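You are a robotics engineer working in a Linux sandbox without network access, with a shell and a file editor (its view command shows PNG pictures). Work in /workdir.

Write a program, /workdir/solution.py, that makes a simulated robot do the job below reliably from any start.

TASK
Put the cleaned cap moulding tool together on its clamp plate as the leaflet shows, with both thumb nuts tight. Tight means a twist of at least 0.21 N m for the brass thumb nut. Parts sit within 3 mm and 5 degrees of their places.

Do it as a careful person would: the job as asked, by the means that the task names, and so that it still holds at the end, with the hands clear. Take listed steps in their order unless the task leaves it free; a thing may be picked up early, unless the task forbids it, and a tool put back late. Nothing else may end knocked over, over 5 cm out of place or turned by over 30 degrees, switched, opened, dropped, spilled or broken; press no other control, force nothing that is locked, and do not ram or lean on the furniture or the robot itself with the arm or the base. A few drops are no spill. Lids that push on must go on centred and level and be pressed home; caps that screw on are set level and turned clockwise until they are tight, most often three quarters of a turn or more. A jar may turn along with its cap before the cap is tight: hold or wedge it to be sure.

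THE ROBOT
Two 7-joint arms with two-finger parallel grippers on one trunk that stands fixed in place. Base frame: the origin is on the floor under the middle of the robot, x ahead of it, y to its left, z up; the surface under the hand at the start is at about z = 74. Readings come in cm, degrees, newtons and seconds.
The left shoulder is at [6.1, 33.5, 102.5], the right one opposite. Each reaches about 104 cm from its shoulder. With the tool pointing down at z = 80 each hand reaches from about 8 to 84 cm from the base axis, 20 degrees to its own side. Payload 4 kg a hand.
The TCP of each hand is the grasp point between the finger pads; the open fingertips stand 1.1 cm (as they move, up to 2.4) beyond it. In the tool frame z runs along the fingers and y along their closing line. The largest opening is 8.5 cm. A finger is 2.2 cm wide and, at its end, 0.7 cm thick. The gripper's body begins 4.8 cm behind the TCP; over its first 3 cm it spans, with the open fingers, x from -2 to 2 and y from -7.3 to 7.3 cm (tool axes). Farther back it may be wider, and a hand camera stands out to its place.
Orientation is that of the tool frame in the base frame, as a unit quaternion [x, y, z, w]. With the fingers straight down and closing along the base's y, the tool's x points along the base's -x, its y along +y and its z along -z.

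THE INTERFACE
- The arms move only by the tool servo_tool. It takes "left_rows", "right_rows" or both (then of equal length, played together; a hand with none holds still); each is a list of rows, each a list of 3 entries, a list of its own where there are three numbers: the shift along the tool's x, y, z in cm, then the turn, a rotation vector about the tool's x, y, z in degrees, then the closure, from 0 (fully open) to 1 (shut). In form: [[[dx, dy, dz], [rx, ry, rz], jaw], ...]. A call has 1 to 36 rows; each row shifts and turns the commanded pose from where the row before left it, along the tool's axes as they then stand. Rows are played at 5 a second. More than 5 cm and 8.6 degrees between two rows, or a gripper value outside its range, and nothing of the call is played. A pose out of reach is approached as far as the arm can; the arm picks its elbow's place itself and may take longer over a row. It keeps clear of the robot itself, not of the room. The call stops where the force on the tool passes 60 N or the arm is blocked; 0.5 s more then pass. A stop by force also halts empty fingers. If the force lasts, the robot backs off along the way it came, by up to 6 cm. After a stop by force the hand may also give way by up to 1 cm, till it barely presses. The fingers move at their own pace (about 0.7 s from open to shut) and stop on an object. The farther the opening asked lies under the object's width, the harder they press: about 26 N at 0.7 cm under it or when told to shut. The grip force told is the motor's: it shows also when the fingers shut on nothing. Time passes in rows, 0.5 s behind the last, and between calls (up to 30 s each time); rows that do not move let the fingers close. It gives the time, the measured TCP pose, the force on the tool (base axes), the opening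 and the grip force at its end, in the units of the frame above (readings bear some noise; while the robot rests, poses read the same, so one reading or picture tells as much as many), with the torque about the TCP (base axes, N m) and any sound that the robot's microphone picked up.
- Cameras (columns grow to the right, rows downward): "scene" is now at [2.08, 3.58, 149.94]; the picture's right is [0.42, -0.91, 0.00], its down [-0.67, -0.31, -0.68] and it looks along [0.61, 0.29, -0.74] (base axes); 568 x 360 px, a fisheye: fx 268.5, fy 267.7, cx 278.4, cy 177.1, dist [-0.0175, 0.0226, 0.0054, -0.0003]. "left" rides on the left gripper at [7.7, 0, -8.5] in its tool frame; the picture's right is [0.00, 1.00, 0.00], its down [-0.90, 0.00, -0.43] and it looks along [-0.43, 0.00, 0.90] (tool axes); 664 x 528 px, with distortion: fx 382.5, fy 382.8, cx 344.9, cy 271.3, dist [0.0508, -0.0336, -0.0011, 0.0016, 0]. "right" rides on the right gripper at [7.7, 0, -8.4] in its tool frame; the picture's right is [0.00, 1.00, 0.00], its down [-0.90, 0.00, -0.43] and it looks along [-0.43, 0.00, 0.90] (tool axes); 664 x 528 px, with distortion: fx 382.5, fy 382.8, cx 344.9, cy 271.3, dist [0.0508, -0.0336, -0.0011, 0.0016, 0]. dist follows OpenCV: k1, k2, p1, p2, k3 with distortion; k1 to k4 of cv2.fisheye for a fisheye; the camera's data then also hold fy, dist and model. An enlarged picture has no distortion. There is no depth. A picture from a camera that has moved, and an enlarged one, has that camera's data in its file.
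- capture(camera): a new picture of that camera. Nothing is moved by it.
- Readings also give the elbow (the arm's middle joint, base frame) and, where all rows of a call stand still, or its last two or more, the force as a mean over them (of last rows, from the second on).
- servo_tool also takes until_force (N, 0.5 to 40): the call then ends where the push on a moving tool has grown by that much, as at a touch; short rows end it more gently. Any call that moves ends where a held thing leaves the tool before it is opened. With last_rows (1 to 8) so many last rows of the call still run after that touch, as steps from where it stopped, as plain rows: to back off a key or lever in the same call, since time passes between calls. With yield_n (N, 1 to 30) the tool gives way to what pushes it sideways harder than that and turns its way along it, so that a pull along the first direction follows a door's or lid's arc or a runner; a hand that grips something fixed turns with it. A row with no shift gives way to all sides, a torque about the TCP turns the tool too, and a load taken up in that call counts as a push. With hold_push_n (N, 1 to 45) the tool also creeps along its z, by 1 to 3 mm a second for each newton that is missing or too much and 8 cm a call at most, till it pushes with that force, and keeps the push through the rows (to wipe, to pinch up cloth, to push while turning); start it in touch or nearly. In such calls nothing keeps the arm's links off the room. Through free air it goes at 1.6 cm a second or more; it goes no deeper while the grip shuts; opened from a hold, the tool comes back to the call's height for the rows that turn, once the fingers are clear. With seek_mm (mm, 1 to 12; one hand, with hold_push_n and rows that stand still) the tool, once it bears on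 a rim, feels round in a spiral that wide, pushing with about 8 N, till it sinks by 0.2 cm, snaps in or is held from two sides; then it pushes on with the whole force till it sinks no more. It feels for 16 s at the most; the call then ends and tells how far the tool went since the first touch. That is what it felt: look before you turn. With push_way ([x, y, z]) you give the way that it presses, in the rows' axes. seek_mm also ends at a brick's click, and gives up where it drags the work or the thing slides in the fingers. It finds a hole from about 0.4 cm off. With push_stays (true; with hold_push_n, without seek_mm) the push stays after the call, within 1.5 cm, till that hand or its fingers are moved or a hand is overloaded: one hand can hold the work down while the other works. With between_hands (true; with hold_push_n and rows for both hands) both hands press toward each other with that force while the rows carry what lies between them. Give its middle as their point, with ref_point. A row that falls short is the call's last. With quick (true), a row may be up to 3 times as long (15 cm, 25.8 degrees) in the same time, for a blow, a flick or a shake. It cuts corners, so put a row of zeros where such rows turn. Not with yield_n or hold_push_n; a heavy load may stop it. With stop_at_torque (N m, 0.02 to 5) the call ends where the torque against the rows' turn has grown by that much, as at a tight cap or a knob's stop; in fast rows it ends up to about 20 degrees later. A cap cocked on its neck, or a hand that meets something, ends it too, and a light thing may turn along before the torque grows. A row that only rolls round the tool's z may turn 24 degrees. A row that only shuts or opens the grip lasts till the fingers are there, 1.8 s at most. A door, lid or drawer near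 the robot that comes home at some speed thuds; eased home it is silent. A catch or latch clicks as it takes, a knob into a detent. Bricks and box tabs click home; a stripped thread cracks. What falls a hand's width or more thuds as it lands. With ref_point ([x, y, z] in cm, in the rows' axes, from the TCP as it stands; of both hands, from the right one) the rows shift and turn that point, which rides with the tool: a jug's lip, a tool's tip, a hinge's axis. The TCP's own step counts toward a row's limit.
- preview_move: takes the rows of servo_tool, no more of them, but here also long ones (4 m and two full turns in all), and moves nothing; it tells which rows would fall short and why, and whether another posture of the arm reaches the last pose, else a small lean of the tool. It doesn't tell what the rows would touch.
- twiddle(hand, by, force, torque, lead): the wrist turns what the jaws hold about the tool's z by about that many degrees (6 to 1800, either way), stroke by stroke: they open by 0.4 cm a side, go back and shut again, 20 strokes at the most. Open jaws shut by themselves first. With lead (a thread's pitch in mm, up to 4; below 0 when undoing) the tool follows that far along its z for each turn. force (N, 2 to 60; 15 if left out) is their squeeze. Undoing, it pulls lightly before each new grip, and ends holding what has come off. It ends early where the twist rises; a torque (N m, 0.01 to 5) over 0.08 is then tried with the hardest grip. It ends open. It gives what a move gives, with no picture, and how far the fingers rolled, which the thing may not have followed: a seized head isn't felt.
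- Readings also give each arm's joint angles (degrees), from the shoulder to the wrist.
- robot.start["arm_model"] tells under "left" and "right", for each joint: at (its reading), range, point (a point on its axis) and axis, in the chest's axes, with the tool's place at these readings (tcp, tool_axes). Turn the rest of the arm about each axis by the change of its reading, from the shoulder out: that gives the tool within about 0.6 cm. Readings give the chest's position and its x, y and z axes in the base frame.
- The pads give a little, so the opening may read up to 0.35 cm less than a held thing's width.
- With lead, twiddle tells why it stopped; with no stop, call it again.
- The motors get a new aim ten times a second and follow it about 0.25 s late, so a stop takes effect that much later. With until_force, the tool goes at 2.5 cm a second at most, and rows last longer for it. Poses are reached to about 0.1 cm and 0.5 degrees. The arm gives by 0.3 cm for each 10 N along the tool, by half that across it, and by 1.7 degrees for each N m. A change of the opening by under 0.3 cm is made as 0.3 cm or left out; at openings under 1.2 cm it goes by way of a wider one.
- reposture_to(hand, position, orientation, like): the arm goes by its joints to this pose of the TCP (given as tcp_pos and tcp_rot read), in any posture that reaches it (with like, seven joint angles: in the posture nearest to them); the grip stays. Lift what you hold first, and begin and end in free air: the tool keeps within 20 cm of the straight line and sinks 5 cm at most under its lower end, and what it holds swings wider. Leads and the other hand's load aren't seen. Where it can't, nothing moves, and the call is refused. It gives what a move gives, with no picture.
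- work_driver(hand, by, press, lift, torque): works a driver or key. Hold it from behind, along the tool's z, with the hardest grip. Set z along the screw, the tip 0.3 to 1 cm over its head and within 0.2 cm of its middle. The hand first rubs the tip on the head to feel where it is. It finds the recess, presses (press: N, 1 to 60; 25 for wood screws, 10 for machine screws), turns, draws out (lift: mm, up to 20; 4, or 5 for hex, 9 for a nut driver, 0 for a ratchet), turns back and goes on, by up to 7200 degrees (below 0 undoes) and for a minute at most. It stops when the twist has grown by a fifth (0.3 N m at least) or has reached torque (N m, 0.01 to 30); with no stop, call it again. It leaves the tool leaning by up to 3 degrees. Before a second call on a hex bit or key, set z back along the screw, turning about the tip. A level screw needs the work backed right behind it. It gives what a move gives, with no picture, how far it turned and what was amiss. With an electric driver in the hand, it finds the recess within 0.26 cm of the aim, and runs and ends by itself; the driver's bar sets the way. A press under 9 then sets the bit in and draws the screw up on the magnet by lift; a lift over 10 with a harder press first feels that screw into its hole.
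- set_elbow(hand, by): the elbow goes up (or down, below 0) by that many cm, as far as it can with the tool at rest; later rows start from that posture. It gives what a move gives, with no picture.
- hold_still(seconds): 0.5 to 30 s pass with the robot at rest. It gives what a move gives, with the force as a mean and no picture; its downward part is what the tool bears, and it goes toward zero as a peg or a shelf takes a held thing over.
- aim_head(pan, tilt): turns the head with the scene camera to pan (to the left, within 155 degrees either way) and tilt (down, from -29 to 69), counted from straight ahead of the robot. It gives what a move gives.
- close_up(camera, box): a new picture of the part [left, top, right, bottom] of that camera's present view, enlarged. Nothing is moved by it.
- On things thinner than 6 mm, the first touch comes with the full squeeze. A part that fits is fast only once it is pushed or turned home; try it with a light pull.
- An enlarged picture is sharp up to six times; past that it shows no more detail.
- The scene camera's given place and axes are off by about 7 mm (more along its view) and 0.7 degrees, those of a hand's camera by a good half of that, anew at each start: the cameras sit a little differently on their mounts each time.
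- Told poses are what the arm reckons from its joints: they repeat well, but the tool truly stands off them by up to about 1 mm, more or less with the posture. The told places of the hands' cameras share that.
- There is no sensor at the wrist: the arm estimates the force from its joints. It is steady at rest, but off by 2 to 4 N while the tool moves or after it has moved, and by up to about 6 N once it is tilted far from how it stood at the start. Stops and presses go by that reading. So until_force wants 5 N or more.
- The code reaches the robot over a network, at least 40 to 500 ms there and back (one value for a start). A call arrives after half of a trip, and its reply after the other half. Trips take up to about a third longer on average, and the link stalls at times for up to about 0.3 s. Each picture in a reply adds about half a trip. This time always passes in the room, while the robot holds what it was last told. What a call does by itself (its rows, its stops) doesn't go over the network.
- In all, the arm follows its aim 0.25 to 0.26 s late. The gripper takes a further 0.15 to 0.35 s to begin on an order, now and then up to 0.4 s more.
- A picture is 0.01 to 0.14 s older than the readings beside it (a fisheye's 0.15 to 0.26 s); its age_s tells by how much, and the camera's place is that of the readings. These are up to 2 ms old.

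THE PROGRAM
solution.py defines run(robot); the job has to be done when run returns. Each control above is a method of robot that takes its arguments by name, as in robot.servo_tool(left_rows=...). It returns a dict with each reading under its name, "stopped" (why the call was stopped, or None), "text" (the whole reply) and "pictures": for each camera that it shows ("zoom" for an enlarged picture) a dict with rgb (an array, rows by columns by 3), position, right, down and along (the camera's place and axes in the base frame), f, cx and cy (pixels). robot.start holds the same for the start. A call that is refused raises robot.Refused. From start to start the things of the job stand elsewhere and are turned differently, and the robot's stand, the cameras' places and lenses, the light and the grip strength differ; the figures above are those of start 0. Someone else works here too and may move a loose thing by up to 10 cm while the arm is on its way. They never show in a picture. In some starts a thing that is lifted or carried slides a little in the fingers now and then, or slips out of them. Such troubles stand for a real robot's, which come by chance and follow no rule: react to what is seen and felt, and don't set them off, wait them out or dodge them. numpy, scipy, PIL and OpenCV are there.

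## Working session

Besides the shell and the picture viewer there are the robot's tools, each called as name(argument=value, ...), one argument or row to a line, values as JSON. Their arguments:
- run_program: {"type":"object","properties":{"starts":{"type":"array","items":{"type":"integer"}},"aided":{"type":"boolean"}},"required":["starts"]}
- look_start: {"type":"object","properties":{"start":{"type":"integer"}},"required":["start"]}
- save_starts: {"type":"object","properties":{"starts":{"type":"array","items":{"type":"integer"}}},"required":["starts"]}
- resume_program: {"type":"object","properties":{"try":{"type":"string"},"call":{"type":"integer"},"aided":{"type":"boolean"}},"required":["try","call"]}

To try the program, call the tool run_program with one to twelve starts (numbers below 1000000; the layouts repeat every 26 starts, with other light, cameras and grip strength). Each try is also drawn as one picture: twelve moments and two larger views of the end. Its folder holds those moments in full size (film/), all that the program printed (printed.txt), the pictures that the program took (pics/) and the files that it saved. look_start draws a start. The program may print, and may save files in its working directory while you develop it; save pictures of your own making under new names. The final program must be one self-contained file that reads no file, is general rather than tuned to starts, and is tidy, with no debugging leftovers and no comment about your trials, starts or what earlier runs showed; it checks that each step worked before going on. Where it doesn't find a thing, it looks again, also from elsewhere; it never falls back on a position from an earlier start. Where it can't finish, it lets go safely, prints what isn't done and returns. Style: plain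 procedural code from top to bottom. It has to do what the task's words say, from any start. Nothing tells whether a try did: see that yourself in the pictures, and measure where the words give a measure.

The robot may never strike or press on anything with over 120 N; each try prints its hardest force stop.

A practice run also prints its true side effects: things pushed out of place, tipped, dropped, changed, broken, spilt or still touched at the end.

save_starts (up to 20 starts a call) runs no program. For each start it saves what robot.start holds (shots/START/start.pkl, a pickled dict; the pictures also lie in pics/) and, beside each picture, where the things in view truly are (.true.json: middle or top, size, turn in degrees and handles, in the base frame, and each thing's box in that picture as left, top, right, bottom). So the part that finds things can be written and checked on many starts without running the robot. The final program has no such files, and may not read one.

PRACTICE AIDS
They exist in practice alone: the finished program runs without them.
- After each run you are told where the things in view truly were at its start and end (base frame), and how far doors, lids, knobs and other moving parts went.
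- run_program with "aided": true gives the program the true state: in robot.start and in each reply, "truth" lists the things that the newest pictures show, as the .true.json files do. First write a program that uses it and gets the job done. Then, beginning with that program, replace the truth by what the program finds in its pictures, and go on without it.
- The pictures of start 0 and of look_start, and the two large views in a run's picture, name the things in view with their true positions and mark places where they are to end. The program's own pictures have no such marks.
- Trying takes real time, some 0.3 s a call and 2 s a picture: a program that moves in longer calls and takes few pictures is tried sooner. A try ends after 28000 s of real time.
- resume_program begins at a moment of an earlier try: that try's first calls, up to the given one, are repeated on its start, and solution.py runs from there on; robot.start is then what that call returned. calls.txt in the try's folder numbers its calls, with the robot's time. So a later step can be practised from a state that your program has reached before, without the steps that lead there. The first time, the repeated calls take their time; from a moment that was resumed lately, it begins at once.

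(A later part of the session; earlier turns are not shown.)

```bash
cd /workdir; ls -R runs/003_start0; cat runs/003_start0/printed.txt | head -70; cat runs/003_start0/calls.txt
```

```text
runs/003_start0:
calls.txt
film
film.png
pics
printed.txt
solution.py

runs/003_start0/film:
00_0s.png
01_0s.png
02_0s.png
03_5s.png
04_5s.png
05_5s.png
06_5s.png
07_5s.png
08_5s.png
09_10s.png
10_10s.png
11_10s.png

runs/003_start0/pics:
000_left.json
000_left.png
000_right.json
000_right.png
000_scene.json
000_scene.png
003_scene.json
003_scene.png
004_zoom.json
004_zoom.png
005_zoom.json
005_zoom.png
006_zoom.json
006_zoom.png
007_zoom.json
007_zoom.png
008_zoom.json
008_zoom.png
009_zoom.json
009_zoom.png
010_zoom.json
010_zoom.png
time: 1.5
left_tcp_pos: [43.59, 14.65, 109.63]
left_tcp_rot: [0.0, 1.0, 0.0, 0.0]
left_ft_force: [-0.1, 0.1, -0.1]
left_moment: [-0.03, -0.02, 0.01]
left_finger_gap: 8.52
left_grasp_force: 0.0
left_joint angles: [7.0, 16.4, -26.2, 79.7, 7.2, 85.6, 147.2]
left_elbow: [17.6, 32.21, 142.91]
right_tcp_pos: [49.94, -21.38, 101.75]
right_tcp_rot: [0.0, 1.0, 0.0, 0.0]
right_ft_force: [0.0, 0.1, 0.0]
right_moment: [-0.04, 0.01, 0.0]
right_finger_gap: 8.52
right_grasp_force: 0.0
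right_joint angles: [-18.9, 31.1, -55.3, 83.9, 25.7, 78.4, 142.4]
right_elbow: [25.88, -40.7, 138.79]
chest position: [0.0, -0.02, 102.49]
chest axes: [[1.0, 0.0, 0.0], [0.0, 1.0, 0.0], [0.0, 0.0, 1.0]]
head pan, tilt: [0.0, 40.1]
time: 5.0
left_tcp_pos: [43.59, 42.61, 109.54]
left_tcp_rot: [-0.001, 1.0, 0.0, 0.0]
left_ft_force: [-0.4, 0.3, -0.1]
left_moment: [0.06, -0.08, 0.11]
left_finger_gap: 8.52
left_grasp_force: 0.0
left_joint angles: [-60.0, 20.6, -65.1, 84.4, 18.7, 86.8, 175.2]
left_elbow: [12.4, 45.8, 142.1]
right_tcp_pos: [49.96, -42.34, 101.77]
right_tcp_rot: [-0.001, 1.0, 0.0, 0.0]
right_ft_force: [1.4, 1.2, -2.1]
right_moment: [-0.29, 0.21, 0.07]
right_finger_gap: 8.52
right_grasp_force: 0.0
right_joint angles: [-46.9, 30.9, -56.6, 84.9, 26.0, 78.2, 168.7]
right_elbow: [19.91, -49.0, 138.89]
left joints allow a turn about the tool's z of: [40.0, -360.0]
right joints allow a turn about the tool's z of: [360.0, -40.0]
chest position: [0.0, -0.02, 102.49]
chest axes: [[1.0, 0.0, 0.0], [0.0, 1.0, 0.0], [0.0, 0.0, 1.0]]
head pan, tilt: [0.0, 40.1]
dict_keys(['stopped', 'text', 'time', 'left_tcp_pos', 'left_tcp_rot', 'left_ft_force', 'left_moment', 'left_finger_gap', 'left_grasp_force', 'left_joint angles', 'left_elbow', 'right_tcp_pos', 'right_tcp_rot', 'right_ft_force', 'right_moment', 'right_finger_gap', 'right_grasp_force', 'right_joint angles', 'right_elbow', "left joints allow a turn about the tool's z of", "right joints allow a turn about the tool's z of", 'chest position', 'chest axes', 'head pan, tilt', 'pictures']) dict_keys([])
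taken
3.51 times; it has an f, cx and cy of its own
{'position': array([  3.52,   0.  , 151.06]), 'right': array([ 5.e-04, -1.e+00,  0.e+00]), 'down': array([-6.442e-01, -3.000e-04, -7.649e-01]), 'along': array([ 7.649e-01,  4.000e-04, -6.442e-01]), 'f': 942.5, 'cx': 377.0, 'cy': 427.3, 'age_s': 0.211, 'rgb': (568, 568, 3)}
7.41 times; it has an f, cx and cy of its own
{'position': array([  3.52,   0.  , 151.06]), 'right': array([ 5.e-04, -1.e+00,  0.e+00]), 'down': array([-6.442e-01, -3.000e-04, -7.649e-01]), 'along': array([ 7.649e-01,  4.000e-04, -6.442e-01]), 'f': 1990.9, 'cx': 705.1, 'cy': 714.1, 'age_s': 0.191, 'rgb': (568, 568, 3)}
7.79 times; it has an f, cx and cy of its own
{'position': array([  3.52,   0.  , 151.06]), 'right': array([ 5.e-04, -1.e+00,  0.e+00]), 'down': array([-6.442e-01, -3.000e-04, -7.649e-01]), 'along': array([ 7.649e-01,  4.000e-04, -6.442e-01]), 'f': 2092.7, 'cx': 229.2, 'cy': 724.6, 'age_s': 0.194, 'rgb': (568, 568, 3)}
7.65 times; it has an f, cx and cy of its own
{'position': array([  3.52,   0.  , 151.06]), 'right': array([ 5.e-04, -1.e+00,  0.e+00]), 'down': array([-6.442e-01, -3.000e-04, -7.649e-01]), 'along': array([ 7.649e-01,  4.000e-04, -6.442e-01]), 'f': 2052.9, 'cx': 709.3, 'cy': 401.7, 'age_s': 0.208, 'rgb': (568, 568, 3)}
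7.89 times; it has an f, cx and cy of its own
{'position': array([  3.52,   0.  , 151.06]), 'right': array([ 5.e-04, -1.e+00,  0.e+00]), 'down': array([-6.442e-01, -3.000e-04, -7.649e-01]), 'along': array([ 7.649e-01,  4.000e-04, -6.442e-01]), 'f': 2118.9, 'cx': 230.6, 'cy': 401.5, 'age_s': 0.208, 'rgb': (568, 568, 3)}
3.58 times; it has an f, cx and cy of its own
{'position': array([  3.52,   0.  , 151.06]), 'right': array([ 5.e-04, -1.e+00,  0.e+00]), 'down': array([-6.442e-01, -3.000e-04, -7.649e-01]), 'along': array([ 7.649e-01,  4.000e-04, -6.442e-01]), 'f': 962.4, 'cx': 524.5, 'cy': 107.4, 'age_s': 0.212, 'rgb': (568, 568, 3)}
3.56 times; it has an f, cx and cy of its own
{'position': array([  3.52,   0.  , 151.06]), 'right': array([ 5.e-04, -1.e+00,  0.e+00]), 'down': array([-6.442e-01, -3.000e-04, -7.649e-01]), 'along': array([ 7.649e-01,  4.000e-04, -6.442e-01]), 'f': 956.9, 'cx': 30.9, 'cy': 107.7, 'age_s': 0.215, 'rgb': (568, 568, 3)}
1 1.5 s aim_head
2 5.0 s servo_tool
3 5.3 s capture
4 5.9 s close_up
5 6.5 s close_up
6 7.0 s close_up
7 7.6 s close_up
8 8.2 s close_up
9 8.8 s close_up
10 9.4 s close_up
```

View /workdir/runs/003_start0/film.png

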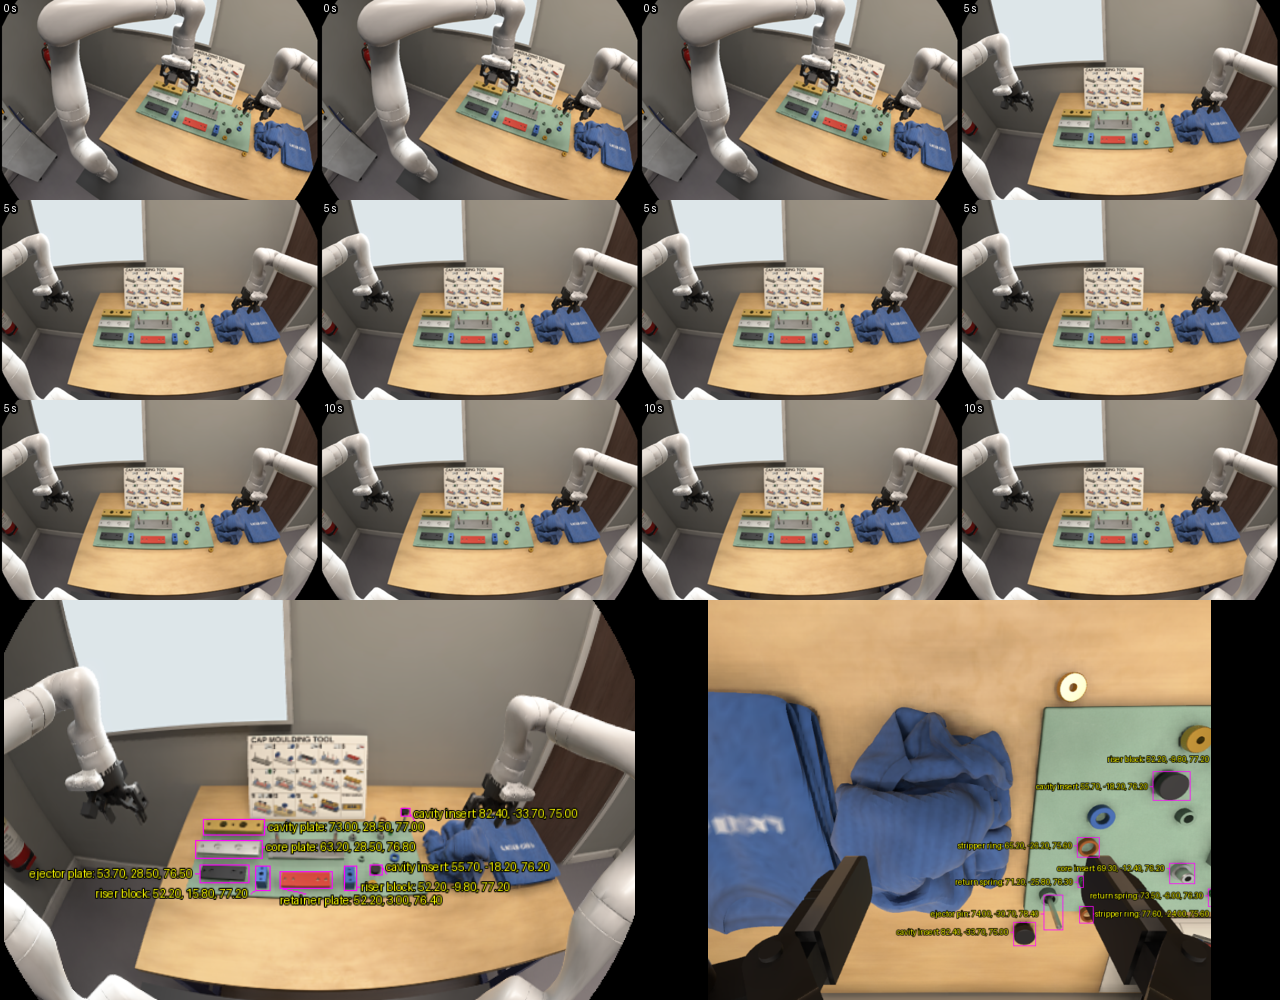

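```bash
cd /workdir; python3 - <<'EOF'
from PIL import Image
ims=[Image.open(f'runs/003_start0/pics/{i:03d}_zoom.png') for i in (5,6,7,8)]
o=Image.new('RGB',(1136,1136))
for k,i in enumerate(ims): o.paste(i,((k%2)*568,(k//2)*568))
o.save('/tmp/a.png')
ims=[Image.open(f'runs/003_start0/pics/{i:03d}_zoom.png') for i in (9,10)]
o=Image.new('RGB',(1136,568))
for k,i in enumerate(ims): o.paste(i,((k%2)*568,(k//2)*568))
o.save('/tmp/b.png')
EOF
```

```text
(no output)
```

View /tmp/a.png

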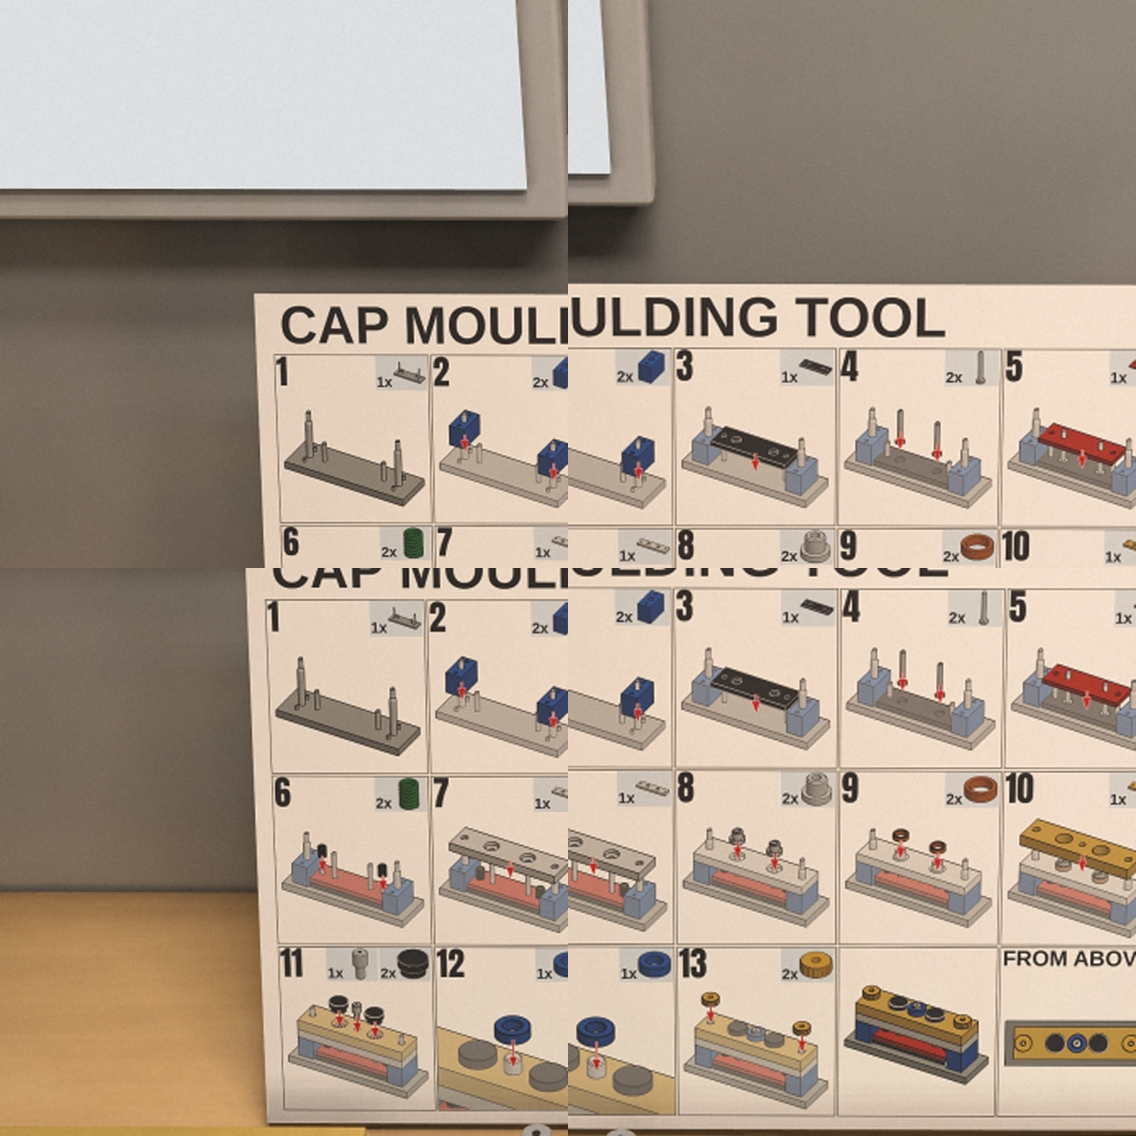

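View /tmp/b.png

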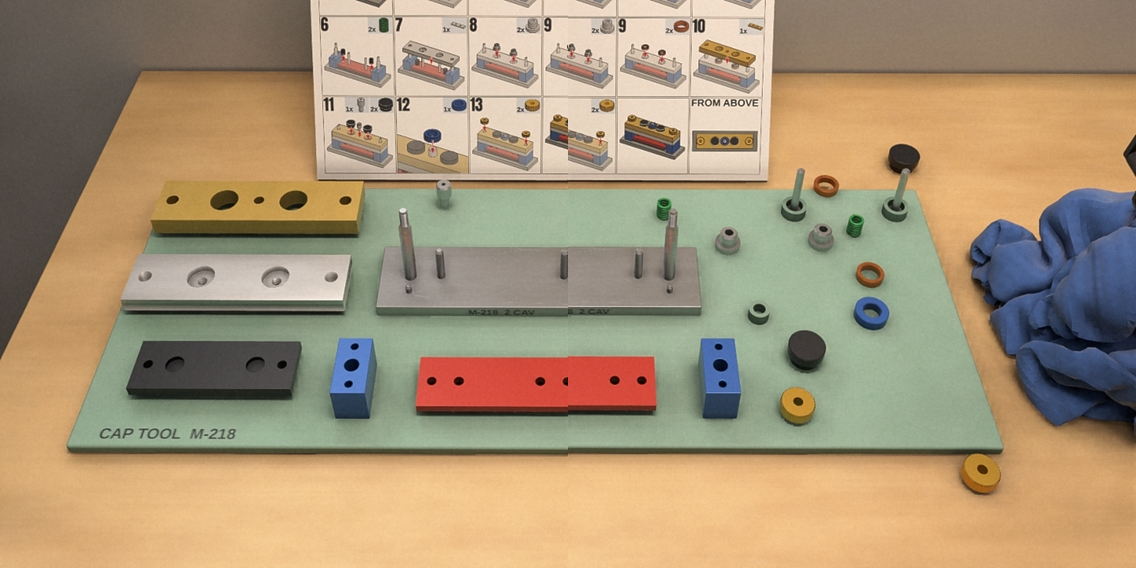

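```bash
cd /workdir; python3 - <<'EOF'
import json,glob,pickle
from PIL import Image, ImageDraw
for s in range(20):
    d={}
    for c in ['left','right','scene']:
        for t in json.load(open(f'shots/{s}/pics/000_{c}.true.json'))['things']:
            d[(t['name'],tuple(t['centre']))]=t
    st=pickle.load(open(f'shots/{s}/start.pkl','rb'))
    print(s,[ (k[1],d[k]['yaw']) for k in sorted(d) if k[0] in('retainer plate','cavity plate')],'TILT',[(k,d[k]['tilt']) for k in sorted(d) if d[k]['tilt']], st['left_tcp_pos'],st['right_tcp_pos'],st['chest position'],st['head pan, tilt'])
for g in range(4):
    o=Image.new('RGB',(664*3,528*2))
    for k in range(5):
        s=g*5+k
        st=pickle.load(open(f'shots/{s}/start.pkl','rb'))
        im=Image.fromarray(st['pictures']['right']['rgb']); ImageDraw.Draw(im).text((5,5),str(s),fill='red',font_size=30)
        o.paste(im,((k%3)*664,(k//3)*528))
    o.save(f'/tmp/m{g}.png')
EOF
```

```text
0 [((73.0, 28.5, 77.0), -90.0), ((52.2, 3.0, 76.4), -90.0)] TILT [] [43.58, 14.67, 109.63] [49.95, -21.36, 101.75] [0.0, -0.02, 102.49] [25.0, 47.4]
1 [((73.0, 28.5, 77.0), -90.0), ((52.2, 3.0, 76.4), -90.0)] TILT [(('cavity insert', (44.4, -37.1, 75.0)), 180)] [43.86, 13.78, 106.63] [50.08, -21.11, 105.51] [0.01, 0.02, 102.48] [-2.8, 43.4]
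2 [((73.0, 28.5, 77.0), -90.0), ((52.2, 3.0, 76.4), -90.0)] TILT [] [50.21, 20.72, 101.87] [50.56, -20.17, 101.11] [0.01, 0.01, 102.47] [10.2, 43.5]
3 [((73.0, 28.5, 77.0), -90.0), ((52.2, 3.0, 76.4), -90.0)] TILT [(('stripper ring', (78.3, -24.6, 75.2)), 47)] [43.81, 13.9, 108.19] [46.7, -27.7, 104.84] [0.01, 0.01, 102.47] [-2.3, 52.3]
4 [((78.0, 28.5, 77.0), -90.0), ((57.2, 3.0, 76.4), -90.0)] TILT [] [42.0, 18.76, 110.25] [41.71, -19.25, 109.94] [-0.01, -0.01, 102.48] [10.6, 54.5]
5 [((73.0, 18.5, 77.0), -90.0), ((52.2, -7.0, 76.4), -90.0)] TILT [] [45.06, 9.29, 105.91] [46.0, -28.9, 106.71] [0.0, -0.0, 102.5] [-12.4, 41.9]
6 [((73.0, 28.5, 77.0), -90.0), ((52.2, 3.0, 76.4), -90.0)] TILT [(('cavity insert', (79.2, -30.2, 75.1)), 3)] [43.97, 13.44, 105.45] [50.74, -19.28, 100.11] [-0.01, -0.0, 102.46] [12.9, 50.5]
7 [((73.0, 28.5, 77.0), -90.0), ((52.2, 3.0, 76.4), -90.0)] TILT [] [49.18, 23.09, 100.48] [49.36, -22.92, 100.59] [-0.01, -0.01, 102.47] [5.2, 58.0]
8 [((73.0, 28.5, 77.0), -90.0), ((52.2, 3.0, 76.4), -90.0)] TILT [] [46.58, 28.12, 103.6] [42.9, -16.34, 108.97] [0.01, -0.01, 102.49] [7.7, 68.8]
9 [((73.0, 28.5, 77.0), -90.0), ((52.2, 3.0, 76.4), -90.0)] TILT [] [51.16, 18.14, 103.86] [42.38, -17.79, 108.75] [-0.0, -0.0, 102.48] [-9.9, 44.3]
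10 [((73.0, 28.5, 77.0), -90.0), ((52.2, 3.0, 76.4), -90.0)] TILT [] [51.13, 18.29, 102.46] [48.53, -24.47, 106.42] [0.0, 0.01, 102.47] [11.7, 37.4]
11 [((73.0, 28.5, 77.0), -90.0), ((52.2, 3.0, 76.4), -90.0)] TILT [] [42.49, 17.39, 106.87] [42.04, -18.63, 107.05] [-0.0, 0.01, 102.48] [-3.8, 53.8]
12 [((73.0, 33.5, 77.0), -90.0), ((52.2, 8.0, 76.4), -90.0)] TILT [(('stripper ring', (78.3, -26.0, 75.2)), 49)] [50.96, 18.85, 100.0] [41.23, -20.36, 108.46] [0.0, -0.0, 102.48] [2.3, 53.7]
13 [((73.0, 18.5, 77.0), -90.0), ((52.2, -7.0, 76.4), -90.0)] TILT [] [44.06, 13.25, 106.02] [53.9, -32.08, 99.76] [0.01, 0.0, 102.48] [-22.7, 29.6]
14 [((73.0, 28.5, 77.0), -90.0), ((52.2, 3.0, 76.4), -90.0)] TILT [] [42.75, 16.97, 110.3] [40.94, -21.01, 108.2] [0.01, -0.01, 102.48] [-21.6, 37.9]
15 [((73.0, 28.5, 77.0), -90.0), ((52.2, 3.0, 76.4), -90.0)] TILT [(('cavity insert', (42.7, -34.8, 75.0)), 180)] [48.84, 23.78, 101.51] [51.88, -16.09, 100.24] [0.01, 0.0, 102.47] [-18.8, 68.8]
16 [((73.0, 28.5, 77.0), -90.0), ((52.2, 3.0, 76.4), -90.0)] TILT [] [43.59, 14.71, 107.8] [49.58, -22.2, 100.14] [-0.01, 0.01, 102.47] [-12.2, 43.3]
17 [((73.0, 28.5, 77.0), -90.0), ((52.2, 3.0, 76.4), -90.0)] TILT [] [48.31, 24.89, 99.37] [43.79, -14.05, 109.92] [0.02, 0.02, 102.47] [22.1, 68.8]
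18 [((73.0, 28.5, 77.0), -90.0), ((52.2, 3.0, 76.4), -90.0)] TILT [] [49.99, 21.23, 103.83] [48.03, -25.41, 100.03] [-0.0, -0.01, 102.48] [12.2, 41.0]
19 [((73.0, 18.5, 77.0), -90.0), ((52.2, -7.0, 76.4), -90.0)] TILT [] [44.62, 11.09, 108.9] [45.49, -29.71, 108.35] [0.01, 0.0, 102.48] [12.1, 28.6]
```

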